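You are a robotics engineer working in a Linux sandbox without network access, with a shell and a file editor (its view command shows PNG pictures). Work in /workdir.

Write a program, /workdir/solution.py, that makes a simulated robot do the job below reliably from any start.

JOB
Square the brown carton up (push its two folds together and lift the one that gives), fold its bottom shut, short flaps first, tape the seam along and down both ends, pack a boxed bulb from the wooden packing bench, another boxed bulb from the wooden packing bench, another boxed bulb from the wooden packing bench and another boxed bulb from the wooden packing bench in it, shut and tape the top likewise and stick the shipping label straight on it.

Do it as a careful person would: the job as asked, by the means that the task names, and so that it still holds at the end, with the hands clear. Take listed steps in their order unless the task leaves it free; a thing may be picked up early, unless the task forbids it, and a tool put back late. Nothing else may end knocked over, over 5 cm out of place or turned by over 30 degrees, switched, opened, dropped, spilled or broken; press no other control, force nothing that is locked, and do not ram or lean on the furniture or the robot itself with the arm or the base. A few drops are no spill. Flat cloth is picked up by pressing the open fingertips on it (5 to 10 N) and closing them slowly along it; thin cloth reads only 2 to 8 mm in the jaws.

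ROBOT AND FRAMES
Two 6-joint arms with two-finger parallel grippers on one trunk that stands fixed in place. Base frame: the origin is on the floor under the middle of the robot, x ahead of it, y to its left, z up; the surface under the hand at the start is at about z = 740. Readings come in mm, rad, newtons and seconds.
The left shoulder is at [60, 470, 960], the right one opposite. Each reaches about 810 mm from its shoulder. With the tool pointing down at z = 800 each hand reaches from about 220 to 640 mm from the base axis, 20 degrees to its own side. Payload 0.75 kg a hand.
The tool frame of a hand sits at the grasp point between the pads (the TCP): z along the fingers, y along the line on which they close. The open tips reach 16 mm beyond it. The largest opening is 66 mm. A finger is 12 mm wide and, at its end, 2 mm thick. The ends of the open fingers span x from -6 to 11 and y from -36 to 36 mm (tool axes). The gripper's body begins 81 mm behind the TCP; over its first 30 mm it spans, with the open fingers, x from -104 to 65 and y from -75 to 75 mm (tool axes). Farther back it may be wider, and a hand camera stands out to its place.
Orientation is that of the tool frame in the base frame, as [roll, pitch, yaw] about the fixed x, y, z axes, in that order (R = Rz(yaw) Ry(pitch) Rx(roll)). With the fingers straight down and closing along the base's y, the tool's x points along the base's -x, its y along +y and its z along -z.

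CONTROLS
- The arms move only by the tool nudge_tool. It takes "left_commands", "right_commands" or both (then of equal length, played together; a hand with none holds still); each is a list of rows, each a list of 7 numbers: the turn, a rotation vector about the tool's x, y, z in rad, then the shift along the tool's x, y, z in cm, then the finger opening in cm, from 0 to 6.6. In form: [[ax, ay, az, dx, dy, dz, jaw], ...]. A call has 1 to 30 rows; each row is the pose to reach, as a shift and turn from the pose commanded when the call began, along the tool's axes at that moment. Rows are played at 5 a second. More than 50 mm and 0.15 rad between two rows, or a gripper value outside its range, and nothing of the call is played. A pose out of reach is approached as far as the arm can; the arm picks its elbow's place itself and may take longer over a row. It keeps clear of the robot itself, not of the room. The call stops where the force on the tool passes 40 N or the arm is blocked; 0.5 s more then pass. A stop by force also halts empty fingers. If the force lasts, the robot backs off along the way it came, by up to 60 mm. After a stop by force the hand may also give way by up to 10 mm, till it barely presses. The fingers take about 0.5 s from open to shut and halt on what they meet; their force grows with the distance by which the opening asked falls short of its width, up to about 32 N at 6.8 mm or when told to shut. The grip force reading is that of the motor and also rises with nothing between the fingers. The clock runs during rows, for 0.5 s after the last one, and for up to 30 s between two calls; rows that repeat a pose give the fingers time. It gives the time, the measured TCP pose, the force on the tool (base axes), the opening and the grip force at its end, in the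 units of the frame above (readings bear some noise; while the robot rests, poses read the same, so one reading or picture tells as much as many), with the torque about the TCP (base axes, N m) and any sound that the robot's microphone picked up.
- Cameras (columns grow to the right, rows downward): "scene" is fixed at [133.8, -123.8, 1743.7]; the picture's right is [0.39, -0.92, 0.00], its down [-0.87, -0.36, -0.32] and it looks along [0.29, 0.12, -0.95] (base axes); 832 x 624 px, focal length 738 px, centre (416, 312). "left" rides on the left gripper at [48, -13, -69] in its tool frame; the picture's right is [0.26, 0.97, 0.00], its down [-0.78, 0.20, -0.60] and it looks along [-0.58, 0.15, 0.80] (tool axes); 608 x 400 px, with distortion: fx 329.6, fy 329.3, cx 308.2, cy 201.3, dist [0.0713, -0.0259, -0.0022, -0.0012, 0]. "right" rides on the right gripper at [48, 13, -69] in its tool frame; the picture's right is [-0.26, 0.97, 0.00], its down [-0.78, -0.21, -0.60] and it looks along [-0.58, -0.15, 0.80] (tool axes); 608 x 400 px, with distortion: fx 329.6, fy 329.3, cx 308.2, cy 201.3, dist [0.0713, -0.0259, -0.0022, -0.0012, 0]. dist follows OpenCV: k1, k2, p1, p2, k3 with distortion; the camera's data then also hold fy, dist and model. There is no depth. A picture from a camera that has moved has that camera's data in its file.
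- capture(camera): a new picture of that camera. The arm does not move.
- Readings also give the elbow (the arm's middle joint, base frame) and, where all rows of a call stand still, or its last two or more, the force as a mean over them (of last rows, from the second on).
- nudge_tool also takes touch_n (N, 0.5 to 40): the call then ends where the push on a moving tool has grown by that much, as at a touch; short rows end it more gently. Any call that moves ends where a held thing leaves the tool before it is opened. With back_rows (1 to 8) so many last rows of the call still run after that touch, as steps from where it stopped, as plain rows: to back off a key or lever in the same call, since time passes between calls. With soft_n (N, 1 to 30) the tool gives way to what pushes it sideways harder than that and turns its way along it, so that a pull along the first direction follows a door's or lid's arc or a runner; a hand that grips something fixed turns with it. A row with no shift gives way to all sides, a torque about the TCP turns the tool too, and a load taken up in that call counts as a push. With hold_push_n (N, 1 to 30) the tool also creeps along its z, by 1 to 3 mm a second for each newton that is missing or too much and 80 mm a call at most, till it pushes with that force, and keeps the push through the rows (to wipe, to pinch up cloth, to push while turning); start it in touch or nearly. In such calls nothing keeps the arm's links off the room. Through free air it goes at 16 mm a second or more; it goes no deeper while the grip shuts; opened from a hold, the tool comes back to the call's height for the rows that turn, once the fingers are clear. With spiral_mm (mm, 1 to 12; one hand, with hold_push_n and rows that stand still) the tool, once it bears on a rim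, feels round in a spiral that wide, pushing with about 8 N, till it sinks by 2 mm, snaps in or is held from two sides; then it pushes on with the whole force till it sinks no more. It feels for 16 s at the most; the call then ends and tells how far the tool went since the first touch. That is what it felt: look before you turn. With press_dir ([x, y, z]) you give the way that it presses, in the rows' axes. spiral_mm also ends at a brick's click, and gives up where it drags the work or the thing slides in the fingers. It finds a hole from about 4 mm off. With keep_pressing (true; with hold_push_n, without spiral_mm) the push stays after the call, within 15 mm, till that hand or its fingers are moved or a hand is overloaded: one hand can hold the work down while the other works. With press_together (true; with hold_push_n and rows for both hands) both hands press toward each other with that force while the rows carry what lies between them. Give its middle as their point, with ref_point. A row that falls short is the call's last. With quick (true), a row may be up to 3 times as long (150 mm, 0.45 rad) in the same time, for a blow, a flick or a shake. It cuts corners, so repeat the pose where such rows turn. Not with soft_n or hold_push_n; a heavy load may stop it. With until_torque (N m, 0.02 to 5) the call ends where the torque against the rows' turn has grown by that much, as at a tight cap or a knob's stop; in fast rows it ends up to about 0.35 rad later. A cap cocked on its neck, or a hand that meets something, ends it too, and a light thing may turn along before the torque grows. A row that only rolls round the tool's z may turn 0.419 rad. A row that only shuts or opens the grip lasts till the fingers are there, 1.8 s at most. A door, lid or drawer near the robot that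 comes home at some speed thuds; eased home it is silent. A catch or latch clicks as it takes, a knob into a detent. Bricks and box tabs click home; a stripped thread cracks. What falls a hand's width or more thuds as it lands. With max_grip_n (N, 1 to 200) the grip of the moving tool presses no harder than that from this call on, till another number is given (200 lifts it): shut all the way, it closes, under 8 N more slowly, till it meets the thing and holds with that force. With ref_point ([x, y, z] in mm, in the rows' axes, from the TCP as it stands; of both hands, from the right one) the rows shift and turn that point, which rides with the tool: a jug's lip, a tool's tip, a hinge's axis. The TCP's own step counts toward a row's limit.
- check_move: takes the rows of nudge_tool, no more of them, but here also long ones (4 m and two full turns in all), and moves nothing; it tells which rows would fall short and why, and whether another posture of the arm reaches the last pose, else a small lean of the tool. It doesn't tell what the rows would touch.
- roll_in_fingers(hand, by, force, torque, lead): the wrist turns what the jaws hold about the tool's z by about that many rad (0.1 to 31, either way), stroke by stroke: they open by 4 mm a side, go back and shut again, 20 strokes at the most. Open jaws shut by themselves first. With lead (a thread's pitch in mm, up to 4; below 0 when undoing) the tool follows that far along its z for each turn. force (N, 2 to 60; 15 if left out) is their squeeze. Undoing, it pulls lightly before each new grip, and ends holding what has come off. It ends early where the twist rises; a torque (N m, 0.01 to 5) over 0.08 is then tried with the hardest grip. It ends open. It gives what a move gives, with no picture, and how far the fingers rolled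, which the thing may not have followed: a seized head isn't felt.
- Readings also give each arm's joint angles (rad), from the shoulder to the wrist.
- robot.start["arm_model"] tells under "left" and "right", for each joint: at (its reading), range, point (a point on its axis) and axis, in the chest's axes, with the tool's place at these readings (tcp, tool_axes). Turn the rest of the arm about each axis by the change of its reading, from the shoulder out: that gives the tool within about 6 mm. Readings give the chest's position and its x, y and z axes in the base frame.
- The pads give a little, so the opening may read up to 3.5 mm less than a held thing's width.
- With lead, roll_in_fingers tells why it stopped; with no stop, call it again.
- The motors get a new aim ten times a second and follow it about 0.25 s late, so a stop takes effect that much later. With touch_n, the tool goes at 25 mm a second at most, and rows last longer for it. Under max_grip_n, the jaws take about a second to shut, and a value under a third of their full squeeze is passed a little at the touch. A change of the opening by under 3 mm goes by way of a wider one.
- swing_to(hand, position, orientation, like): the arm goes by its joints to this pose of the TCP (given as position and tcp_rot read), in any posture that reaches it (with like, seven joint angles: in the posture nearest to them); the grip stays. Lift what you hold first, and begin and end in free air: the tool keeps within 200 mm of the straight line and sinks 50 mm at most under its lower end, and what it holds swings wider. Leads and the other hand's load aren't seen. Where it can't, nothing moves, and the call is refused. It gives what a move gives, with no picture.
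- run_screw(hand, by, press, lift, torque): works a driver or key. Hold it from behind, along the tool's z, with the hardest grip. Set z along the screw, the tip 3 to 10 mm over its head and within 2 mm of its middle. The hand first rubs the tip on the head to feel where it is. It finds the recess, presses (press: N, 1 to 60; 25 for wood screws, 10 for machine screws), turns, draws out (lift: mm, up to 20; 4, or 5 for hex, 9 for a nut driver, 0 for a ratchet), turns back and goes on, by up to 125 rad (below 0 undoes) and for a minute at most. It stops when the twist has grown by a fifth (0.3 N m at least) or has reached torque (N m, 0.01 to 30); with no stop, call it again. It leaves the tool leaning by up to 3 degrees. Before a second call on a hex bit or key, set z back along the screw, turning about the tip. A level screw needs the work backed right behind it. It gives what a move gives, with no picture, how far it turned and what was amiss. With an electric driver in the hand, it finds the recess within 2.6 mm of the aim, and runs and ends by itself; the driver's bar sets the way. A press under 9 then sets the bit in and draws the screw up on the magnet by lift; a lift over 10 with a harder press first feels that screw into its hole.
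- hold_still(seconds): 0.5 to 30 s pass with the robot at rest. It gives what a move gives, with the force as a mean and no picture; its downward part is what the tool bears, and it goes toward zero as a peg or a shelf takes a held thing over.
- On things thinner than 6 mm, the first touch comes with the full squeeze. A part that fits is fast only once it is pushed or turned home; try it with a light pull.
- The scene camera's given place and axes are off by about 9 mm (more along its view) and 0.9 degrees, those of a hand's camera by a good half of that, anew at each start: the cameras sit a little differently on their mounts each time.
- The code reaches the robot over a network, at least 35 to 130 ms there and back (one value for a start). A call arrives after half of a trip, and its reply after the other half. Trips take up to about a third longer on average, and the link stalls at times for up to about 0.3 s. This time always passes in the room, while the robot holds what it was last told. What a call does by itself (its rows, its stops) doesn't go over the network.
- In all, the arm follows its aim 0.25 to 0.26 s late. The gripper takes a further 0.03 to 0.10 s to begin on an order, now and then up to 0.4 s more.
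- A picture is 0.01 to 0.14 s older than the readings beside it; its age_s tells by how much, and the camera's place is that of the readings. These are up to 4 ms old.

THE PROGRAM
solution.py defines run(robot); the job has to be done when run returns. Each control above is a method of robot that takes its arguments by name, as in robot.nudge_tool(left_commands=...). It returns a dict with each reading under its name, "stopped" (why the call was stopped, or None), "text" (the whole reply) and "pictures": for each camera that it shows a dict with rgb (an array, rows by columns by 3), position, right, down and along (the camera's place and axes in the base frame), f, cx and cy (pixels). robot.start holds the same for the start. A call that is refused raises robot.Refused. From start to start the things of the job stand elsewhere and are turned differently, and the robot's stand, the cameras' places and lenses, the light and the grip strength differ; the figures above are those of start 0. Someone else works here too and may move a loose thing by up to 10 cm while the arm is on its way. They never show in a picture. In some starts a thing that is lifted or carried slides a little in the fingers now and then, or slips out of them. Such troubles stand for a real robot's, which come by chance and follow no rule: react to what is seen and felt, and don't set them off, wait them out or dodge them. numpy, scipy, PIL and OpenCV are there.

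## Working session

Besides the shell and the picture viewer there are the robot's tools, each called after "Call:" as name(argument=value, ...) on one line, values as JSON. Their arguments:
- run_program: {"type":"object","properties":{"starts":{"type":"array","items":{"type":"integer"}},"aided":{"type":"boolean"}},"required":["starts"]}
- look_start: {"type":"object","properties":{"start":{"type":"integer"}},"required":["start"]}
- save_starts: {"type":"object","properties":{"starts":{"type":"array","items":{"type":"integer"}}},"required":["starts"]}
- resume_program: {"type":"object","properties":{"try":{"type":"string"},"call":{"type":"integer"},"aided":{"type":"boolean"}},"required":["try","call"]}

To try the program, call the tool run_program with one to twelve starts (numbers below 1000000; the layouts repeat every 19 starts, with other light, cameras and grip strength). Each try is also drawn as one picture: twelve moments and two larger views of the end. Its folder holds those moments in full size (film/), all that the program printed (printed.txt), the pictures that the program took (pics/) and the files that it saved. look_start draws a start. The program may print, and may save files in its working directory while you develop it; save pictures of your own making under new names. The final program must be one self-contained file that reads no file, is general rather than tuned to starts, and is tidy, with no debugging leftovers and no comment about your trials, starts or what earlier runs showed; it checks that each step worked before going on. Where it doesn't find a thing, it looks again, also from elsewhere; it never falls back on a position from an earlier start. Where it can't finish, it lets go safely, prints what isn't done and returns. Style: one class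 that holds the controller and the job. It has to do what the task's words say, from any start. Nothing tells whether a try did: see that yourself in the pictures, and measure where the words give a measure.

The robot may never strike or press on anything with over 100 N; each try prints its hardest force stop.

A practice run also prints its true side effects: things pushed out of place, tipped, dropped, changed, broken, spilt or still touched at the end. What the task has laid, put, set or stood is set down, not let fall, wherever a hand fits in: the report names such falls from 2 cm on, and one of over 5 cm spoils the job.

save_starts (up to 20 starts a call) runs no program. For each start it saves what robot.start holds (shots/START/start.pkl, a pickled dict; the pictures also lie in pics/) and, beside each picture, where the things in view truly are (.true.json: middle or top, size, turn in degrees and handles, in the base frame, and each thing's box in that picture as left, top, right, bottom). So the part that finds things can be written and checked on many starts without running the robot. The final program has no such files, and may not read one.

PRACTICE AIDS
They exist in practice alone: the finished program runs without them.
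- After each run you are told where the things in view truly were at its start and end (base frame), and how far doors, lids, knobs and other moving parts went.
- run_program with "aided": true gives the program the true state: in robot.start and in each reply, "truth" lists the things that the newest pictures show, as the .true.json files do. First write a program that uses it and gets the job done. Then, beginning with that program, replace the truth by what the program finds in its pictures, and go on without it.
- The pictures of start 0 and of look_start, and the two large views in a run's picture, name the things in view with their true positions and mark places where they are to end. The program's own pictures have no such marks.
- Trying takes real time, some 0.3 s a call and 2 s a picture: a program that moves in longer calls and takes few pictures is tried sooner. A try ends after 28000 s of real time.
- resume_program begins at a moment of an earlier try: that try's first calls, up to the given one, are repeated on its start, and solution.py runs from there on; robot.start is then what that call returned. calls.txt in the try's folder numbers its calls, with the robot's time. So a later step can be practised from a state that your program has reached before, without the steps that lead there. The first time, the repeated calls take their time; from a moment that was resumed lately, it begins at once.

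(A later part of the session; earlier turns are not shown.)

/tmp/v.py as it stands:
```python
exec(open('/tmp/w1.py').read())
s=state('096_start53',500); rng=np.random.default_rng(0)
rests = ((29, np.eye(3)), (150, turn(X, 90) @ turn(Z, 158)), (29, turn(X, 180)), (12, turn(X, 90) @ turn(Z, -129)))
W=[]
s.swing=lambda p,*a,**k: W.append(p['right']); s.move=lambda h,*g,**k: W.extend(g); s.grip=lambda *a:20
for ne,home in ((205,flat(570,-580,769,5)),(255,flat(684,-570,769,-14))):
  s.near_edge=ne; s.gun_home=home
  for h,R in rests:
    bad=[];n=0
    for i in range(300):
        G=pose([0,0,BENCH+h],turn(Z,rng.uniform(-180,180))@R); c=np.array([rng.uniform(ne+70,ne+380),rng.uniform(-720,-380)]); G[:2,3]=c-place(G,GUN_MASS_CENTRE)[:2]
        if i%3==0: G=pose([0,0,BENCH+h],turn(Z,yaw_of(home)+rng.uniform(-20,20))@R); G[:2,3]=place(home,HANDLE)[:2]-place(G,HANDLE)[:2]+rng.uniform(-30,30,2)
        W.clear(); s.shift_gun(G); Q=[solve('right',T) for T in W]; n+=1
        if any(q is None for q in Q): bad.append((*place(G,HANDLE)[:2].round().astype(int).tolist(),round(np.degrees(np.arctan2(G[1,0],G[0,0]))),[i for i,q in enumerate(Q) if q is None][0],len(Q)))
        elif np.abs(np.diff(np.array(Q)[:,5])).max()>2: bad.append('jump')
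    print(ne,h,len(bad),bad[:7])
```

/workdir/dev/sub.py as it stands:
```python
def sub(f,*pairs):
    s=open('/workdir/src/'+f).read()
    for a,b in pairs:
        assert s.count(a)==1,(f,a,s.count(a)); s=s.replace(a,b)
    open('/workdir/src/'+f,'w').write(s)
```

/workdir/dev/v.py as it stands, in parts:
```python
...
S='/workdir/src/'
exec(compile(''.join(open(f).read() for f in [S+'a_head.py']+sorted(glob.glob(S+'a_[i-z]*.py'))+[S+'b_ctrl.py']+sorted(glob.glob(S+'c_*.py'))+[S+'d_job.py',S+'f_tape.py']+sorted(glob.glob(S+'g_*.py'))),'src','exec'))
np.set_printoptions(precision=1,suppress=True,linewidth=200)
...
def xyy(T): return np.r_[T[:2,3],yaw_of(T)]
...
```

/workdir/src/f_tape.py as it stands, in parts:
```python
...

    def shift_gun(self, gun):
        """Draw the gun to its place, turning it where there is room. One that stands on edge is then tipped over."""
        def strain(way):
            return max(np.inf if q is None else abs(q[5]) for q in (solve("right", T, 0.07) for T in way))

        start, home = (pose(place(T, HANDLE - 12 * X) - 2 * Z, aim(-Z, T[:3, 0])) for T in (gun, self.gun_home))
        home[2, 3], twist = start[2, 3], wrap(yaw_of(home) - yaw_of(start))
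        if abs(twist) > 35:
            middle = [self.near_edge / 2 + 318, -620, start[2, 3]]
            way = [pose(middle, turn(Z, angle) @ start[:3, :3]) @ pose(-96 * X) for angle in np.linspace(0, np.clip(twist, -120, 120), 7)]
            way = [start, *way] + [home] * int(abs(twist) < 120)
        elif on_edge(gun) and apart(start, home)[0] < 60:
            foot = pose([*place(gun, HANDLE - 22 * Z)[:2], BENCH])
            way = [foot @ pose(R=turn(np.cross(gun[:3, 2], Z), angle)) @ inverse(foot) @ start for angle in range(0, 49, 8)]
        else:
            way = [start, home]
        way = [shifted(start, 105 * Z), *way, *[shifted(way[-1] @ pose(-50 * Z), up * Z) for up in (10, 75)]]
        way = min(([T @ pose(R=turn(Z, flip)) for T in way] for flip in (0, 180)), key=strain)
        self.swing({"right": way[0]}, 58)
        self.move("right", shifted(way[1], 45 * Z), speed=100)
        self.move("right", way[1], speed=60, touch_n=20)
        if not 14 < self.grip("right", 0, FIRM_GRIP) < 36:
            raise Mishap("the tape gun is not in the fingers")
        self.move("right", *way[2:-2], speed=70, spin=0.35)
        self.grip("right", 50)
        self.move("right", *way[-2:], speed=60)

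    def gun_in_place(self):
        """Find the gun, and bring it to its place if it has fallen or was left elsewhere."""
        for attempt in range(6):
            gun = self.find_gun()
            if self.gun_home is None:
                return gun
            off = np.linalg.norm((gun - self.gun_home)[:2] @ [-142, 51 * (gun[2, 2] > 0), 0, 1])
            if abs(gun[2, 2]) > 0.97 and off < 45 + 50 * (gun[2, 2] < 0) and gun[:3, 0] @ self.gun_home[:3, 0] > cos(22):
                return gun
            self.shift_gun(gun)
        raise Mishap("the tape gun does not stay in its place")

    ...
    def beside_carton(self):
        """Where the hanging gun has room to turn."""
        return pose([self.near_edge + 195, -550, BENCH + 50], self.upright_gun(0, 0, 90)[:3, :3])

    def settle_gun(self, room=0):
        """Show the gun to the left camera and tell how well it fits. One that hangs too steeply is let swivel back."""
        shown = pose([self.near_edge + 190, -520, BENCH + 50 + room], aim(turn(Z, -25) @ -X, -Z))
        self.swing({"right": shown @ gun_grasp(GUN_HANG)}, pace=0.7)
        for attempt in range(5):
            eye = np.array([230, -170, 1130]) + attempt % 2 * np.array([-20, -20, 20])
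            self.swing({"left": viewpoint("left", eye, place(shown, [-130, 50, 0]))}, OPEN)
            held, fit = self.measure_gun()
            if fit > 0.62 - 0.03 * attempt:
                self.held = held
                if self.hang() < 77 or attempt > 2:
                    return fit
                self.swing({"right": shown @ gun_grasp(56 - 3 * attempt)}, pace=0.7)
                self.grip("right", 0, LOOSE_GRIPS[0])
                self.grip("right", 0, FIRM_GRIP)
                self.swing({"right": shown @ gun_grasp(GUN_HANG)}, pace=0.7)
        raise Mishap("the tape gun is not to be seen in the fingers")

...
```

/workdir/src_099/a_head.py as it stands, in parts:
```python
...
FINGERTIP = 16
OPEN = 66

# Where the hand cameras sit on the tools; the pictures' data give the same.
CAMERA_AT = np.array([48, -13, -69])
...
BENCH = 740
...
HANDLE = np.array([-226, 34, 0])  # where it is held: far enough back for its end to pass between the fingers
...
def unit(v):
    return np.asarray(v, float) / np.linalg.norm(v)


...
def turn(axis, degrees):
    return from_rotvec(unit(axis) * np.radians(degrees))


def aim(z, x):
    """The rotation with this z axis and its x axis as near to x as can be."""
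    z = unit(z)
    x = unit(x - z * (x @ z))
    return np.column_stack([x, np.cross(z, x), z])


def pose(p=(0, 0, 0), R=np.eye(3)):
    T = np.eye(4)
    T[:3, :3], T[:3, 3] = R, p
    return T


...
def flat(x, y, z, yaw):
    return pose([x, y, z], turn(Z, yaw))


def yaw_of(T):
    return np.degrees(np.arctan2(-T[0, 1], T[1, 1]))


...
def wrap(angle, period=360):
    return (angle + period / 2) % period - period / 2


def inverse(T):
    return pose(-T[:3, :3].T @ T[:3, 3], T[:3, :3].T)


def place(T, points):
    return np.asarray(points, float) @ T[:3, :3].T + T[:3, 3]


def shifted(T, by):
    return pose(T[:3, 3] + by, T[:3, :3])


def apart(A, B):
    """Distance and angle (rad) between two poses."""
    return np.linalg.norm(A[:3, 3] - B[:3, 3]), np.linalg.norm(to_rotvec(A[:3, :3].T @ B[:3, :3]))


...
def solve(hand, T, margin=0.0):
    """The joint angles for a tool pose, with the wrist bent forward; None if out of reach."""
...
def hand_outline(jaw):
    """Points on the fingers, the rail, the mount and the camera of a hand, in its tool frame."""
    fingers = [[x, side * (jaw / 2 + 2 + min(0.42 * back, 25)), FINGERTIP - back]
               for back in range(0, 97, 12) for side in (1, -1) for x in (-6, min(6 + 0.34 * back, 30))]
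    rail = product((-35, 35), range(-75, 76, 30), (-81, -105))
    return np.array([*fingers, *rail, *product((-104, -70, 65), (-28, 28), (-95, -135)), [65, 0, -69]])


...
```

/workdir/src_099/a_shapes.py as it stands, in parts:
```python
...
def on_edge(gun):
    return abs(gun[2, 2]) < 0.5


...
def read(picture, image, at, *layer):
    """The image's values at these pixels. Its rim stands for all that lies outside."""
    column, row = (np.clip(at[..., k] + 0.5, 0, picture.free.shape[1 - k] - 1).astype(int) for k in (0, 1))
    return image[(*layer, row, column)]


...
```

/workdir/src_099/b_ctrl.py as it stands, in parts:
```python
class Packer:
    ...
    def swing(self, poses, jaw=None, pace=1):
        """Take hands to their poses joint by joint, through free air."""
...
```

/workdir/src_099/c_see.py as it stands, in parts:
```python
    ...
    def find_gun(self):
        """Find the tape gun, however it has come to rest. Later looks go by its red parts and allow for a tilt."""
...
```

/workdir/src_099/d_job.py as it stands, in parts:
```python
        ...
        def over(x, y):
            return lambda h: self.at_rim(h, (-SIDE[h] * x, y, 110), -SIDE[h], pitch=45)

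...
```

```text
truly, at the end (base frame, mm): brown carton middle [333.0, -271.0, 876.0], turned -44.0 degrees; boxed bulb middle [288.0, 386.0, 764.0], turned 90.0 degrees; brown carton inside top [390.0, -212.0, 926.0], turned -44.0 degrees; boxed bulb middle [362.0, 386.0, 764.0], turned 91.0 degrees; boxed bulb middle [435.0, 385.0, 764.0], turned 90.0 degrees; boxed bulb middle [509.0, 386.0, 764.0], turned 90.0 degrees; shipping label middle [645.0, 216.0, 815.0], turned -98.0 degrees; brown carton front bottom flap middle [361.0, -241.0, 932.0], turned to 90.2 degrees (shut 90.0, open 0.0); brown carton right bottom flap middle [448.0, -268.0, 928.0], turned to 90.0 degrees (shut 90.0, open 0.0); brown carton right wall middle [478.0, -296.0, 876.0], turned to 89.9 degrees (shut 90.0, open 0.0); brown carton front top flap middle [334.0, -270.0, 780.0], turned to 1.0 degrees (shut 90.0, open 0.0); brown carton left bottom flap middle [331.0, -155.0, 928.0], turned to 90.0 degrees (shut 90.0, open 0.0); brown carton back bottom flap middle [418.0, -182.0, 932.0], turned to 90.3 degrees (shut 90.0, open 0.0); brown carton left wall middle [302.0, -127.0, 876.0], turned to 89.9 degrees (shut 90.0, open 0.0); brown carton right top flap middle [478.0, -296.0, 784.0], turned to -0.0 degrees (shut 90.0, open 0.0); brown carton back wall middle [446.0, -152.0, 876.0], turned to 90.1 degrees (shut 90.0, open 0.0)
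truly, parts that move: brown carton left wall turns from 90 (shut) to 0 (open) degrees: 2 at the start, 2 to 132.6 on the way, 89.9 at the end; brown carton left bottom flap turns from 90 (shut) to 0 (open) degrees: 0 at the start, 0 to 96 on the way, 90 at the end; brown carton front bottom flap turns from 90 (shut) to 0 (open) degrees: 0 at the start, 0 to 90.3 on the way, 90.2 at the end; brown carton left top flap turns from 90 (shut) to 0 (open) degrees: 0 at the start, 0 to 0 on the way, 0 at the end; brown carton front top flap turns from 90 (shut) to 0 (open) degrees: 0 at the start, 0 to 2.3 on the way, 1 at the end; brown carton back wall turns from 90 (shut) to 0 (open) degrees: 178 at the start, 47.4 to 178 on the way, 90.1 at the end; brown carton back bottom flap turns from 90 (shut) to 0 (open) degrees: 0 at the start, 0 to 90.3 on the way, 90.3 at the end; brown carton back top flap turns from 90 (shut) to 0 (open) degrees: 0 at the start, -1 to 0.5 on the way, -0.2 at the end
Trying to find the things: the pictures do not agree
Trying to find the things: the pictures do not agree
Trying to tape the bottom: forced drop
Trying to tape the bottom: forced drop
Trying to tape the bottom: forced drop
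Trying to tape the bottom: forced drop

start 70: the program ran to its end; ended at 1156 s after 523 calls; force stops 0; side effects: none; picture: runs/099_start70/film.png
truly, at the start (base frame, mm): brown carton middle [390.0, -117.0, 742.0], turned -80.0 degrees; boxed bulb middle [496.0, 71.0, 764.0], turned 21.0 degrees; brown carton inside top [341.0, -126.0, 823.0], turned -80.0 degrees; boxed bulb middle [340.0, 120.0, 764.0], turned 18.0 degrees; boxed bulb middle [337.0, 257.0, 764.0], turned -4.0 degrees; boxed bulb middle [521.0, 216.0, 764.0], turned 13.0 degrees; shipping label middle [631.0, 168.0, 815.0], turned -97.0 degrees; brown carton left bottom flap middle [292.0, -94.0, 748.0], turned to 0.0 degrees (shut 90.0, open 0.0); brown carton front bottom flap middle [295.0, -134.0, 742.0], turned to 0.0 degrees (shut 90.0, open 0.0); brown carton left wall middle [383.0, -78.0, 748.0], turned to 2.0 degrees (shut 90.0, open 0.0); label feeder middle [657.0, 165.0, 777.0], turned -97.0 degrees; brown carton left top flap middle [474.0, -62.0, 748.0], turned to 0.0 degrees (shut 90.0, open 0.0); brown carton front top flap middle [485.0, -101.0, 742.0], turned to 0.0 degrees (shut 90.0, open 0.0); brown carton back bottom flap middle [323.0, -292.0, 751.0], turned to 0.0 degrees (shut 90.0, open 0.0); brown carton back wall middle [418.0, -275.0, 751.0], turned to 178.0 degrees (shut 90.0, open 0.0); brown carton back top flap middle [513.0, -258.0, 751.0], turned to 0.0 degrees (shut 90.0, open 0.0)
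truly, at the end (base frame, mm): brown carton middle [328.0, -272.0, 876.0], turned -44.0 degrees; boxed bulb middle [289.0, 384.0, 764.0], turned 90.0 degrees; brown carton inside top [385.0, -214.0, 926.0], turned -44.0 degrees; boxed bulb middle [435.0, 383.0, 764.0], turned 91.0 degrees; boxed bulb middle [509.0, 379.0, 764.0], turned 90.0 degrees; shipping label middle [631.0, 168.0, 815.0], turned -97.0 degrees; brown carton front bottom flap middle [356.0, -243.0, 932.0], turned to 90.2 degrees (shut 90.0, open 0.0); brown carton right bottom flap middle [443.0, -270.0, 928.0], turned to 90.0 degrees (shut 90.0, open 0.0); brown carton right wall middle [472.0, -299.0, 876.0], turned to 89.9 degrees (shut 90.0, open 0.0); brown carton front top flap middle [328.0, -272.0, 780.0], turned to 1.0 degrees (shut 90.0, open 0.0); brown carton left bottom flap middle [327.0, -157.0, 928.0], turned to 90.0 degrees (shut 90.0, open 0.0); brown carton back bottom flap middle [414.0, -184.0, 932.0], turned to 90.3 degrees (shut 90.0, open 0.0); brown carton left wall middle [298.0, -129.0, 876.0], turned to 89.9 degrees (shut 90.0, open 0.0); brown carton right top flap middle [472.0, -299.0, 784.0], turned to -0.0 degrees (shut 90.0, open 0.0); brown carton back wall middle [442.0, -155.0, 876.0], turned to 90.1 degrees (shut 90.0, open 0.0); brown carton left top flap middle [298.0, -129.0, 784.0], turned to 0.0 degrees (shut 90.0, open 0.0)
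truly, parts that move: brown carton left bottom flap turns from 90 (shut) to 0 (open) degrees: 0 at the start, 0 to 96.1 on the way, 90 at the end; brown carton front bottom flap turns from 90 (shut) to 0 (open) degrees: 0 at the start, 0 to 90.3 on the way, 90.2 at the end; brown carton left wall turns from 90 (shut) to 0 (open) degrees: 2 at the start, 2 to 132.8 on the way, 89.9 at the end; brown carton left top flap turns from 90 (shut) to 0 (open) degrees: 0 at the start, 0 to 0 on the way, 0 at the end; brown carton front top flap turns from 90 (shut) to 0 (open) degrees: 0 at the start, 0 to 2.2 on the way, 1 at the end; brown carton back bottom flap turns from 90 (shut) to 0 (open) degrees: 0 at the start, 0 to 90.3 on the way, 90.3 at the end; brown carton back wall turns from 90 (shut) to 0 (open) degrees: 178 at the start, 47.2 to 178 on the way, 90.1 at the end; brown carton back top flap turns from 90 (shut) to 0 (open) degrees: 0 at the start, -1.1 to 0.3 on the way, -0.1 at the end
Trying to move the bulbs out of the way: the arm was stopped
Trying to tape the bottom: forced drop
Trying to tape the bottom: forced drop
Trying to tape the bottom: forced drop
Trying to tape the bottom: forced drop

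start 71: the program ran to its end; ended at 1157 s after 571 calls; force stops 0; side effects: none; picture: runs/099_start71/film.png
truly, at the start (base frame, mm): brown carton middle [440.0, -90.0, 742.0], turned -90.0 degrees; boxed bulb middle [353.0, 120.0, 764.0], turned 3.0 degrees; brown carton inside top [390.0, -90.0, 823.0], turned -90.0 degrees; boxed bulb middle [536.0, 111.0, 764.0], turned -102.0 degrees; boxed bulb middle [485.0, 214.0, 764.0], turned 5.0 degrees; boxed bulb middle [359.0, 215.0, 764.0], turned -4.0 degrees; shipping label middle [625.0, 165.0, 815.0], turned -90.0 degrees; brown carton front bottom flap middle [344.0, -90.0, 742.0], turned to 0.0 degrees (shut 90.0, open 0.0); brown carton left bottom flap middle [348.0, -50.0, 748.0], turned to 0.0 degrees (shut 90.0, open 0.0); brown carton left wall middle [440.0, -50.0, 748.0], turned to 2.0 degrees (shut 90.0, open 0.0); brown carton back bottom flap middle [344.0, -250.0, 751.0], turned to 0.0 degrees (shut 90.0, open 0.0); brown carton back wall middle [440.0, -250.0, 751.0], turned to 178.0 degrees (shut 90.0, open 0.0); brown carton left top flap middle [532.0, -50.0, 748.0], turned to 0.0 degrees (shut 90.0, open 0.0); brown carton front top flap middle [536.0, -90.0, 742.0], turned to 0.0 degrees (shut 90.0, open 0.0); brown carton back top flap middle [536.0, -250.0, 751.0], turned to 0.0 degrees (shut 90.0, open 0.0); carton leaflet middle [692.0, -140.0, 873.0], turned -90.0 degrees
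truly, at the end (base frame, mm): brown carton middle [335.0, -270.0, 876.0], turned -44.0 degrees; boxed bulb middle [290.0, 383.0, 764.0], turned 91.0 degrees; brown carton inside top [391.0, -211.0, 926.0], turned -44.0 degrees; boxed bulb middle [363.0, 384.0, 764.0], turned 90.0 degrees; boxed bulb middle [436.0, 384.0, 764.0], turned 91.0 degrees; boxed bulb middle [512.0, 381.0, 764.0], turned 91.0 degrees; shipping label middle [625.0, 165.0, 815.0], turned -90.0 degrees; brown carton front bottom flap middle [363.0, -241.0, 932.0], turned to 90.2 degrees (shut 90.0, open 0.0); brown carton right bottom flap middle [450.0, -267.0, 928.0], turned to 90.0 degrees (shut 90.0, open 0.0); brown carton right wall middle [479.0, -295.0, 876.0], turned to 89.9 degrees (shut 90.0, open 0.0); brown carton front top flap middle [335.0, -270.0, 780.0], turned to 1.0 degrees (shut 90.0, open 0.0); brown carton back bottom flap middle [420.0, -181.0, 932.0], turned to 90.3 degrees (shut 90.0, open 0.0); brown carton left bottom flap middle [332.0, -155.0, 928.0], turned to 90.0 degrees (shut 90.0, open 0.0); brown carton right top flap middle [479.0, -296.0, 784.0], turned to 0.1 degrees (shut 90.0, open 0.0); brown carton left wall middle [303.0, -127.0, 876.0], turned to 89.9 degrees (shut 90.0, open 0.0); brown carton back wall middle [448.0, -152.0, 876.0], turned to 90.1 degrees (shut 90.0, open 0.0)
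truly, parts that move: brown carton front bottom flap turns from 90 (shut) to 0 (open) degrees: 0 at the start, 0 to 90.3 on the way, 90.2 at the end; brown carton left bottom flap turns from 90 (shut) to 0 (open) degrees: 0 at the start, 0 to 95.9 on the way, 90 at the end; brown carton left wall turns from 90 (shut) to 0 (open) degrees: 2 at the start, 2 to 133.1 on the way, 89.9 at the end; brown carton back bottom flap turns from 90 (shut) to 0 (open) degrees: 0 at the start, 0 to 90.3 on the way, 90.3 at the end; brown carton back wall turns from 90 (shut) to 0 (open) degrees: 178 at the start, 46.9 to 178 on the way, 90.1 at the end; brown carton left top flap turns from 90 (shut) to 0 (open) degrees: 0 at the start, 0 to 0 on the way, 0 at the end; brown carton front top flap turns from 90 (shut) to 0 (open) degrees: 0 at the start, -0.1 to 1.4 on the way, 1 at the end; brown carton back top flap turns from 90 (shut) to 0 (open) degrees: 0 at the start, -0.6 to 0.8 on the way, -0.4 at the end
Trying to tape the bottom: forced drop
Trying to tape the bottom: forced drop
Trying to tape the bottom: forced drop
Trying to tape the bottom: forced drop
Trying to put the tape gun back: a pose is out of reach
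Trying to put the tape gun back: a pose is out of reach
Trying to put the tape gun back: a pose is out of reach
Trying to put the tape gun back: a pose is out of reach
Trying to put the tape gun back: a pose is out of reach
Trying to put the tape gun back: a pose is out of reach
Trying to put the tape gun back: a pose is out of reach

start 72: the program ran to its end; ended at 1218 s after 480 calls; force stops 0; side effects: tape gun on the floor; picture: runs/099_start72/film.png
truly, at the start (base frame, mm): brown carton middle [390.0, -140.0, 742.0], turned -90.0 degrees; boxed bulb middle [435.0, 164.0, 764.0], turned 5.0 degrees; brown carton inside top [340.0, -140.0, 823.0], turned -90.0 degrees; boxed bulb middle [450.0, 67.0, 764.0], turned -64.0 degrees; boxed bulb middle [309.0, 165.0, 764.0], turned -4.0 degrees; boxed bulb middle [303.0, 70.0, 764.0], turned 3.0 degrees; shipping label middle [575.0, 115.0, 815.0], turned -90.0 degrees; brown carton left wall middle [390.0, -100.0, 748.0], turned to 2.0 degrees (shut 90.0, open 0.0); brown carton front bottom flap middle [294.0, -140.0, 742.0], turned to 0.0 degrees (shut 90.0, open 0.0); brown carton left bottom flap middle [298.0, -100.0, 748.0], turned to 0.0 degrees (shut 90.0, open 0.0); brown carton back wall middle [390.0, -300.0, 751.0], turned to 178.0 degrees (shut 90.0, open 0.0); brown carton front top flap middle [486.0, -140.0, 742.0], turned to 0.0 degrees (shut 90.0, open 0.0); brown carton back bottom flap middle [294.0, -300.0, 751.0], turned to 0.0 degrees (shut 90.0, open 0.0); brown carton left top flap middle [482.0, -100.0, 748.0], turned to 0.0 degrees (shut 90.0, open 0.0); brown carton back top flap middle [486.0, -300.0, 751.0], turned to 0.0 degrees (shut 90.0, open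 0.0); carton leaflet middle [642.0, -190.0, 873.0], turned -90.0 degrees
truly, at the end (base frame, mm): brown carton middle [297.0, -269.0, 876.0], turned -45.0 degrees; boxed bulb middle [280.0, 342.0, 764.0], turned 90.0 degrees; brown carton inside top [354.0, -211.0, 926.0], turned -45.0 degrees; boxed bulb middle [352.0, 338.0, 764.0], turned -91.0 degrees; boxed bulb middle [425.0, 341.0, 764.0], turned 90.0 degrees; boxed bulb middle [497.0, 335.0, 764.0], turned -94.0 degrees; shipping label middle [575.0, 115.0, 815.0], turned -90.0 degrees; brown carton front bottom flap middle [318.0, -247.0, 958.0], turned to 49.8 degrees (shut 90.0, open 0.0); brown carton right bottom flap middle [412.0, -268.0, 930.0], turned to 87.1 degrees (shut 90.0, open 0.0); brown carton back bottom flap middle [390.0, -174.0, 958.0], turned to 49.8 degrees (shut 90.0, open 0.0); brown carton front top flap middle [297.0, -268.0, 780.0], turned to 1.4 degrees (shut 90.0, open 0.0); brown carton left bottom flap middle [296.0, -153.0, 930.0], turned to 87.1 degrees (shut 90.0, open 0.0); brown carton right top flap middle [441.0, -296.0, 784.0], turned to 0.0 degrees (shut 90.0, open 0.0); brown carton back wall middle [412.0, -152.0, 876.0], turned to 90.1 degrees (shut 90.0, open 0.0); brown carton left wall middle [267.0, -125.0, 876.0], turned to 89.9 degrees (shut 90.0, open 0.0); brown carton back top flap middle [412.0, -152.0, 780.0], turned to -1.3 degrees (shut 90.0, open 0.0)
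truly, parts that move: brown carton left wall turns from 90 (shut) to 0 (open) degrees: 2 at the start, 2 to 131.4 on the way, 89.9 at the end; brown carton front bottom flap turns from 90 (shut) to 0 (open) degrees: 0 at the start, 0 to 90.3 on the way, 49.8 at the end; brown carton left bottom flap turns from 90 (shut) to 0 (open) degrees: 0 at the start, 0 to 96.2 on the way, 87.1 at the end; brown carton back wall turns from 90 (shut) to 0 (open) degrees: 178 at the start, 48.6 to 178 on the way, 90.1 at the end; brown carton front top flap turns from 90 (shut) to 0 (open) degrees: 0 at the start, 0 to 2 on the way, 1.4 at the end; brown carton back bottom flap turns from 90 (shut) to 0 (open) degrees: 0 at the start, 0 to 90.3 on the way, 49.8 at the end; brown carton left top flap turns from 90 (shut) to 0 (open) degrees: 0 at the start, 0 to 0 on the way, 0 at the end; brown carton back top flap turns from 90 (shut) to 0 (open) degrees: 0 at the start, -1.3 to 1.9 on the way, -1.3 at the end
Trying to move the bulbs out of the way: it is not where it was
Trying to tape the bottom: forced drop
Trying to tape the bottom: the arm was stopped
Trying to tape the bottom: forced drop
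Trying to tape the bottom: the tape gun is not to be seen
Trying to tape the bottom: the tape gun is not to be seen
Trying to tape the bottom: the tape gun is not to be seen
Trying to tape the bottom: the tape gun is not to be seen

start 83: the program ran to its end; ended at 1121 s after 529 calls; force stops 0; side effects: none; picture: runs/099_start83/film.png
truly, at the start (base frame, mm): brown carton middle [390.0, -126.0, 742.0], turned -103.0 degrees; boxed bulb middle [315.0, 192.0, 764.0], turned -4.0 degrees; brown carton inside top [342.0, -116.0, 823.0], turned -103.0 degrees; boxed bulb middle [428.0, 75.0, 764.0], turned -78.0 degrees; boxed bulb middle [317.0, 74.0, 764.0], turned -12.0 degrees; boxed bulb middle [434.0, 202.0, 764.0], turned 3.0 degrees; shipping label middle [562.0, 112.0, 815.0], turned -93.0 degrees; brown carton left bottom flap middle [309.0, -67.0, 748.0], turned to 0.0 degrees (shut 90.0, open 0.0); brown carton front bottom flap middle [296.0, -105.0, 742.0], turned to 0.0 degrees (shut 90.0, open 0.0); brown carton left wall middle [399.0, -87.0, 748.0], turned to 2.0 degrees (shut 90.0, open 0.0); brown carton back bottom flap middle [261.0, -261.0, 751.0], turned to 0.0 degrees (shut 90.0, open 0.0); brown carton back wall middle [355.0, -282.0, 751.0], turned to 178.0 degrees (shut 90.0, open 0.0); brown carton right bottom flap middle [256.0, -301.0, 745.0], turned to -0.0 degrees (shut 90.0, open 0.0); brown carton left top flap middle [489.0, -108.0, 748.0], turned to 0.0 degrees (shut 90.0, open 0.0); brown carton front top flap middle [484.0, -148.0, 742.0], turned to 0.0 degrees (shut 90.0, open 0.0); label feeder middle [588.0, 111.0, 777.0], turned -93.0 degrees
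truly, at the end (base frame, mm): brown carton middle [312.0, -273.0, 876.0], turned -43.0 degrees; boxed bulb middle [273.0, 342.0, 764.0], turned 91.0 degrees; brown carton inside top [368.0, -213.0, 926.0], turned -43.0 degrees; boxed bulb middle [347.0, 342.0, 764.0], turned 91.0 degrees; boxed bulb middle [420.0, 342.0, 764.0], turned 91.0 degrees; boxed bulb middle [494.0, 343.0, 764.0], turned -89.0 degrees; shipping label middle [562.0, 112.0, 815.0], turned -93.0 degrees; brown carton front bottom flap middle [340.0, -243.0, 932.0], turned to 90.2 degrees (shut 90.0, open 0.0); brown carton right bottom flap middle [427.0, -269.0, 928.0], turned to 90.0 degrees (shut 90.0, open 0.0); brown carton right wall middle [457.0, -296.0, 876.0], turned to 89.9 degrees (shut 90.0, open 0.0); brown carton back bottom flap middle [396.0, -183.0, 932.0], turned to 90.3 degrees (shut 90.0, open 0.0); brown carton front top flap middle [313.0, -272.0, 780.0], turned to 0.9 degrees (shut 90.0, open 0.0); brown carton left bottom flap middle [309.0, -158.0, 928.0], turned to 90.0 degrees (shut 90.0, open 0.0); brown carton left wall middle [279.0, -130.0, 876.0], turned to 89.9 degrees (shut 90.0, open 0.0); brown carton right top flap middle [457.0, -297.0, 784.0], turned to -0.0 degrees (shut 90.0, open 0.0); brown carton back wall middle [424.0, -153.0, 876.0], turned to 90.1 degrees (shut 90.0, open 0.0)
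truly, parts that move: brown carton left bottom flap turns from 90 (shut) to 0 (open) degrees: 0 at the start, 0 to 96.4 on the way, 90 at the end; brown carton front bottom flap turns from 90 (shut) to 0 (open) degrees: 0 at the start, 0 to 90.3 on the way, 90.2 at the end; brown carton left wall turns from 90 (shut) to 0 (open) degrees: 2 at the start, 2 to 132.9 on the way, 89.9 at the end; brown carton back bottom flap turns from 90 (shut) to 0 (open) degrees: 0 at the start, 0 to 90.3 on the way, 90.3 at the end; brown carton back wall turns from 90 (shut) to 0 (open) degrees: 178 at the start, 47.1 to 178 on the way, 90.1 at the end; brown carton right bottom flap turns from 90 (shut) to 0 (open) degrees: -0 at the start, -0 to 96.1 on the way, 90 at the end; brown carton left top flap turns from 90 (shut) to 0 (open) degrees: 0 at the start, 0 to 0 on the way, 0 at the end; brown carton front top flap turns from 90 (shut) to 0 (open) degrees: 0 at the start, -0.8 to 2.1 on the way, 0.9 at the end
Trying to tape the bottom: forced drop
Trying to tape the bottom: forced drop
Trying to tape the bottom: forced drop
Trying to tape the bottom: forced drop
```

```bash
cd /workdir; cat > dev/gs.py <<'E'
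import sys,glob,re
for f in sorted(glob.glob(f'/workdir/runs/{sys.argv[1]}_*/log.txt')):
    o=[];last=''
    for l in open(f):
        l=l.strip(); x=None
        if l.startswith('gun ('): x='g'+l[4:].split(') ')[0]+')'
        elif 'shift gun' in l: x='S'+l.split()[-1]
        elif 'FORCED' in l: x='DROP-'+l.split()[3]
        elif 'gun in hand' in l: w=l.split(); x=f'h{w[6]}/{w[4]}'+(f'@{w[8][1:]}' if abs(float(w[8].strip("[") or 0)+226)>6 else '')
        elif l.startswith('RETREAT') and 'forced' not in l: x='R:'+l.split('Mishap: ')[-1][:26].split('[')[0]+'|'+l.split("'")[-2]
        elif 'tape shows' in l and 'True' in l: x='TAPED'
        elif 'left the tool' in l: x='SLIP'
        elif 'STOP' in l: x=l[:70]
        elif l.startswith(('FAILED','ABORT','== end','>> slid')): x=l
        if x and x!=last: o.append(x)
        last=x or last
    print('#',f.split('/')[-2][9:],' '.join(o))
E
python3 dev/gs.py 099
```

```text
# 58 g(727 -603 29) h70.1/0.92 DROP-beside g(365 -340 157) S1.0 g(576 -563 38) S1.0 g(725 -601 30) DROP-shown g(470 -417 -13) S0.0 g(686 -585 -55) S0.0 R:a pose is out of reach |play:583 g(686 -584 -56) S0.0 R:a pose is out of reach |play:583 g(685 -583 -54) S0.0 R:a pose is out of reach |play:583 g(686 -583 -54) S0.0 R:a pose is out of reach |play:583 g(687 -585 -56) S0.0 R:a pose is out of reach |play:583 FAILED tape the bottom
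# 59 g(647 -672 -14) DROP-lift g(435 -821 -22) S1.0 g(643 -678 -16) DROP-arc g(529 -345 -127) S-1.0 g(665 -613 164) SLIP R:the arm was stopped |play:597 g(603 -590 164) S-1.0 g(662 -609 164) R:it is not where it was |confirm:867 g(662 -609 164) h86.8/0.6@-234.3 h118.6/0.56 h87.8/0.68@-234.1 h54.6/0.86@-236. g(655 -661 -11) h82.7/0.9 h64.0/0.89 DROP-beside g(337 -494 56) S-0.0 g(534 -561 -58) S0.0 g(626 -628 -107) S-0.0 g(581 -797 -41) S1.0 g(643 -679 -16) h78.8/0.95 h65.6/0.9 DROP-down TAPED g(574 -665 -92) S0.0 g(626 -638 -112) S-0.0 g(575 -800 -42) S1.0 g(643 -680 -16) == end 1332.2
# 61 g(568 -578 5) DROP-lift g(454 -713 -173) S-0.0 g(533 -545 -82) S0.0 g(538 -729 -26) S1.0 g(569 -578 5) DROP-shown g(496 -688 31) S1.0 g(569 -580 5) DROP-arc g(587 -583 16) h90.0/0.8 h63.5/0.89 DROP-back TAPED g(381 -788 -76) S1.0 g(533 -547 -83) S0.0 g(540 -719 -23) S1.0 g(570 -577 5) == end 1000.6
# 63 g(721 -586 21) h76.2/0.95 DROP-beside g(226 -524 -45) S-1.0 g(710 -519 -160) DROP-arc g(594 -542 -161) S-1.0 g(696 -526 -161) DROP-lift g(535 -535 99) S1.0 R:the tape gun is not in the|shift_gun:1376 g(594 -583 63) S1.0 g(722 -582 22) h76.3/0.92 DROP-withdrawn TAPED g(270 -648 -51) S-1.0 g(693 -529 -161) h91.4/0.87 h58.2/0.87@-232.5 g(725 -587 21) == end 1091.8
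# 67 g(567 -488 4) DROP-shown g(434 -403 -15) S0.0 g(529 -461 -87) S-0.0 g(531 -637 -26) S1.0 g(570 -492 4) DROP-lift g(465 -591 -78) S0.0 g(535 -466 -85) S0.0 g(532 -637 -27) S1.0 g(568 -489 4) h71.3/0.9 DROP-beside g(361 -536 25) S-0.0 g(535 -455 -90) S-0.0 g(530 -633 -27) S1.0 g(569 -495 3) h68.5/0.88 DROP-down TAPED g(533 -485 -84) S0.0 g(543 -653 -23) S1.0 g(567 -489 4) == end 1127.2
# 68 R:the pictures do not agree |survey:832 g(645 -530 22) DROP-arc g(694 -633 32) S1.0 g(651 -539 21) h74.9/0.91 DROP-beside g(239 -564 -50) S-1.0 g(616 -473 -159) DROP-shown g(535 -773 -1) S1.0 g(650 -534 21) h77.2/0.9 h71.8/0.94 DROP-back TAPED g(546 -681 -158) S-0.0 g(606 -511 -64) S0.0 g(664 -666 -4) S1.0 g(647 -534 21) == end 1277.7
# 70 SLIP R:the arm was stopped |play:597 g(684 -571 -14) DROP-arc g(600 -507 -102) S0.0 g(668 -531 -105) S0.0 g(604 -693 -47) S1.0 g(684 -582 -15) h76.0/0.9 DROP-beside g(228 -527 -44) S-1.0 g(570 -545 -164) S-1.0 g(640 -550 -100) S0.1 g(702 -552 160) DROP-lift g(518 -776 15) S1.0 g(683 -577 -15) h76.3/0.89 DROP-down TAPED g(450 -715 -52) S1.0 g(683 -581 -16) == end 1156.4
# 71 g(617 -538 5) h76.7/0.92 DROP-beside g(407 -524 57) S0.0 g(547 -561 -63) S-0.0 g(584 -513 -87) S-0.0 g(594 -673 -22) S1.0 g(619 -542 4) DROP-shown g(618 -646 -4) S1.0 g(619 -543 4) DROP-lift g(515 -712 -169) S-0.0 g(584 -508 -90) S-0.0 g(593 -670 -21) S1.0 g(620 -543 4) h78.3/0.88 h65.7/0.87 DROP-withdrawn TAPED g(392 -628 -30) S-1.0 R:a pose is out of reach |swing:633 g(392 -628 -30) S-1.0 R:a pose is out of reach |swing:633 g(386 -623 -30) S-1.0 R:a pose is out of reach |swing:633 g(386 -624 -30) S-1.0 R:a pose is out of reach |swing:633 g(387 -624 -30) S-1.0 R:a pose is out of reach |swing:633 g(392 -628 -30) S-1.0 R:a pose is out of reach |swing:633 g(392 -628 -30) S-1.0 R:a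 pose is out of reach |swing:633 FAILED put the tape gun back
# 72 R:it is not where it was |confirm:867 g(570 -579 5) DROP-lift g(453 -736 -174) S-0.0 g(535 -550 -83) S0.0 g(549 -715 -20) S1.0 g(570 -580 5) SLIP R:the arm was stopped |play:597 g(575 -576 6) DROP-shown R:the tape gun is not to be |find_gun:944 FAILED tape the bottom
# 83 g(632 -591 -2) DROP-arc g(514 -485 -23) S0.0 g(607 -554 -99) S-0.0 g(591 -727 -30) S1.0 g(632 -596 -3) DROP-lift g(449 -718 -180) S-0.0 g(600 -559 -88) S0.0 g(579 -736 -33) S1.0 g(633 -592 -2) DROP-shown g(512 -708 17) S1.0 g(634 -592 -2) h88.7/0.62 h61.2/0.89 DROP-down TAPED g(576 -602 -82) S0.0 g(607 -554 -100) S-0.0 g(594 -723 -29) S1.0 g(632 -593 -2) == end 1120.5
```

```bash
cd /workdir/src; python3 - <<'E'
exec(open('/workdir/dev/sub.py').read())
s=open('f_tape.py').read()
i=s.index('    def shift_gun(self'); j=s.index('        self.swing({"right": way[0]}, 58)')
s=s[:i]+'''    def gun_ways(self, gun):
        """Tool poses that draw the gun towards its place, and others for a handle that is hard to reach.

        The gun is turned where there is room. One that stands on edge is brought near and then tipped over.
        """
        rest = flat(self.near_edge + 370, -560, 0, 0) if on_edge(gun) else self.gun_home
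        start, home = (pose(place(T, HANDLE - 12 * X) - 2 * Z, aim(-Z, T[:3, 0])) for T in (gun, rest))
        home[2, 3], twist = start[2, 3], wrap(yaw_of(home) - yaw_of(start))
        middle = np.array([self.near_edge / 2 + 318, -620, start[2, 3]])
        if abs(twist) > 35:
            way = [pose(middle, turn(Z, angle) @ start[:3, :3]) @ pose(-96 * X) for angle in np.linspace(0, np.clip(twist, -120, 120), 7)]
            yield [start, *way] + [home] * int(abs(twist) < 120)
        elif on_edge(gun) and apart(start, home)[0] < 60:
            foot = pose([*place(gun, HANDLE - 22 * Z)[:2], BENCH])
            yield [foot @ pose(R=turn(np.cross(gun[:3, 2], Z), angle)) @ inverse(foot) @ start for angle in range(0, 49, 8)]
        else:
            yield [start, home]
        leaning = pose(place(gun, HANDLE + 25 * X) - 2 * Z, start[:3, :3] @ turn(Y, -20))
        yield [leaning, shifted(leaning, 120 * unit((middle - leaning[:3, 3]) * [1, 1, 0]))]

    def shift_gun(self, gun):
        """Take the gun by its handle and draw it over the bench, with the hand turned whichever way is easier."""
        def strain(way):
            clear = min(place(T, hand_outline(58))[:, 0].min() for T in way) > PLATFORM
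            return max(abs(q[5]) if clear and q is not None else np.inf for q in (solve("right", T, 0.07) for T in way))

        for way in self.gun_ways(gun):
            way = [shifted(way[0], 105 * Z), *way, *[shifted(way[-1] @ pose(-50 * Z), up * Z) for up in (10, 75)]]
            way = min(([T @ pose(R=turn(Z, flip)) for T in way] for flip in (0, 180)), key=strain)
            if strain(way) < np.inf:
                break
'''+s[j:]
open('f_tape.py','w').write(s)
sub('f_tape.py',("pose([self.near_edge + 195, -550, BENCH + 50]","pose([self.near_edge + 235, -545, BENCH + 50]"),
("pose([self.near_edge + 190, -520, BENCH + 50 + room], aim(turn(Z, -25) @ -X, -Z))","pose([self.near_edge + 235, -495, BENCH + 50 + room], aim(turn(Z, -16) @ -X, -Z))"),
("for attempt in range(6):\n            gun = self.find_gun()","for attempt in range(7):\n            gun = self.find_gun()"))
sub('a_head.py',("OPEN = 66\n","OPEN = 66\nPLATFORM = 170  # how far the robot's own stand reaches ahead\n"))
E
cd ..; sed -i 's/(255,flat(684,-570,769,-14)))/(255,flat(684,-570,769,-14)),(255,flat(727,-603,769,29)))/; s/if i%3==0: G=.*/if i%3==0: G=pose([0,0,BENCH+h],turn(Z,rng.uniform(-30,30))@R); G[:2,3]=[ne+132,-526]-place(G,HANDLE)[:2]+rng.uniform(-30,30,2)/' /tmp/v.py; python3 /tmp/v.py | cut -c1-220; python3 - <<'E'
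exec(open('/tmp/w1.py').read())
G=pose([392,-628,769],turn(Z,150)@turn(X,180)); print(xyy(G),place(G,HANDLE))
E
head -12 runs/099_start68/log.txt | cut -c1-200; grep -h "fits" runs/099_*/log.txt
```

```text
205 29 1 [(691, -754, 154, 0, 6)]
205 150 3 [(172, -423, -6, 3, 6), (176, -540, -31, 0, 6), 'jump']
205 29 1 [(175, -544, -18, 2, 6)]
205 12 0 []
255 29 2 [(698, -783, 121, 0, 6), (588, -826, 72, 0, 6)]
255 150 2 [(706, -688, -173, 0, 6), (695, -678, 126, 0, 6)]
255 29 4 [(696, -788, 137, 0, 6), (742, -527, -146, 0, 6), (707, -626, -147, 0, 6), (729, -634, -161, 0, 6)]
255 12 6 [(596, -634, -89, 0, 6), (646, -753, 108, 0, 6), (688, -700, -177, 0, 6), (605, -754, 97, 0, 6), (586, -694, 60, 0, 6), (681, -614, -156, 0, 6)]
255 29 4 [(660, -773, 99, 0, 6), (701, -726, 146, 0, 6), (715, -544, -141, 0, 6), (667, -771, 117, 0, 6)]
255 150 8 [(652, -785, 100, 0, 6), (627, -796, 91, 0, 6), (741, -633, -158, 0, 6), (743, -400, -158, 0, 6), (707, -716, 135, 0, 6), (623, -778, 95, 0, 6), (684, -737, 116, 0, 6)]
255 29 7 [(586, -825, 76, 0, 6), (673, -794, 123, 0, 6), (733, -756, 158, 0, 6), (703, -714, 141, 0, 6), (737, -498, -143, 0, 6), (751, -520, 178, 0, 6), (694, -477, -114, 0, 6)]
255 12 11 [(614, -663, 78, 0, 6), (690, -736, 152, 0, 6), (658, -752, 117, 0, 6), (597, -628, 56, 0, 6), (626, -772, 84, 0, 6), (677, -642, -169, 0, 6), (579, -737, 61, 0, 6)]
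[ 392. -628.  -30.] [ 604.7 -711.6  769. ]
plan [np.str_('arc'), np.str_('beside'), np.str_('shown'), np.str_('back')]
== 0 find the things 0.0
   T: bbf=0 btf=0 carton[364 -122 742]y-74t0 fbf=0 ftf=0 label[645 216 815]y-98t0 lbf=0 lw=2
   T: ltf=0
  fits [60 100 80 97 91 98 96]
RETREAT <run_path>.Mishap: the pictures do not agree ['survey:832']
  fits [58 100 80 97 91 98 97]
RETREAT <run_path>.Mishap: the pictures do not agree ['survey:832']
  fits [98 100 81 97 93 98 97]
  bench 253 438 blank (384 -200 16) label (642 214 -9) (328 239 13) (537 177 167) (333 135 0) (491 75 58) cpu 20
   [-8 -3 0 31 5 24 -1 0 -4 6 -3 -3] [3 1 0 -12 11 23 0 2 -3 -9 1 2] [0 0 0 0 0 0 -4 1 -12 18 10 -5]
== 1 move the bulbs out of the way 371.6
  fits [99 100 100 96 96 95 97]
  fits [98 100 95 97 97 96 97]
  fits [97 100 100 98 94 94 94]
  fits [93 100 78 96 93 97 95]
  fits [98 98 99 97 96 95 94]
  fits [60 100 80 97 91 98 96]
  fits [58 100 80 97 91 98 97]
  fits [98 100 81 97 93 98 97]
  fits [96 99 90 96 98 94 94]
  fits [99 100 100 94 96 96 94]
  fits [98 100 100 98 96 97 93]
  fits [99 100 96 94 93 95 95]
```

```bash
cd /workdir/src; ls -la; cat b.sh; cat t1.py; cat z_run.py; wc -l *.py
```

```text
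total 152
drwxr-xr-x  2 agent agent  4096 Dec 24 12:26 .
drwxr-xr-x 16 agent agent  4096 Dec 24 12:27 ..
-rw-r--r--  1 agent agent  9301 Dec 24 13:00 a_head.py
-rw-r--r--  1 agent agent 12118 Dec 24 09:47 a_shapes.py
-rwxr-xr-x  1 agent agent   217 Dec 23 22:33 b.sh
-rw-r--r--  1 agent agent  7833 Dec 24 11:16 b_ctrl.py
-rw-r--r--  1 agent agent 21652 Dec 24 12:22 c_see.py
-rw-r--r--  1 agent agent 18046 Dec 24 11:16 d_job.py
-rw-r--r--  1 agent agent 15371 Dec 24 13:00 f_tape.py
-rw-r--r--  1 agent agent  2964 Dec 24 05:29 g_label.py
-rw-r--r--  1 agent agent  6424 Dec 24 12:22 g_main.py
-rw-r--r--  1 agent agent 14853 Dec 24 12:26 h.py
-rw-r--r--  1 agent agent    36 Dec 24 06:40 t1.py
-rw-r--r--  1 agent agent  1319 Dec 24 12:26 t2.py
-rw-r--r--  1 agent agent   645 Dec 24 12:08 t3.py
-rw-r--r--  1 agent agent  1121 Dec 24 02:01 t4.py
-rw-r--r--  1 agent agent    42 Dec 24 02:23 z_run.py
#!/bin/bash
cd /workdir/src; cat a_head.py $(ls a_[i-z]*.py 2>/dev/null) b_ctrl.py $(ls c_*.py 2>/dev/null) d_job.py f_tape.py $(ls g_*.py 2>/dev/null) h.py "$@" > ../solution.py; python3 -m py_compile ../solution.py
RESUME=None; UNTIL=99; MAXRETREAT=7


def run(robot):
    Packer(robot).run()
   258 a_head.py
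   247 a_shapes.py
   151 b_ctrl.py
   339 c_see.py
   337 d_job.py
   286 f_tape.py
    55 g_label.py
   137 g_main.py
   211 h.py
     1 t1.py
    21 t2.py
    14 t3.py
    18 t4.py
     4 z_run.py
  2079 total
```

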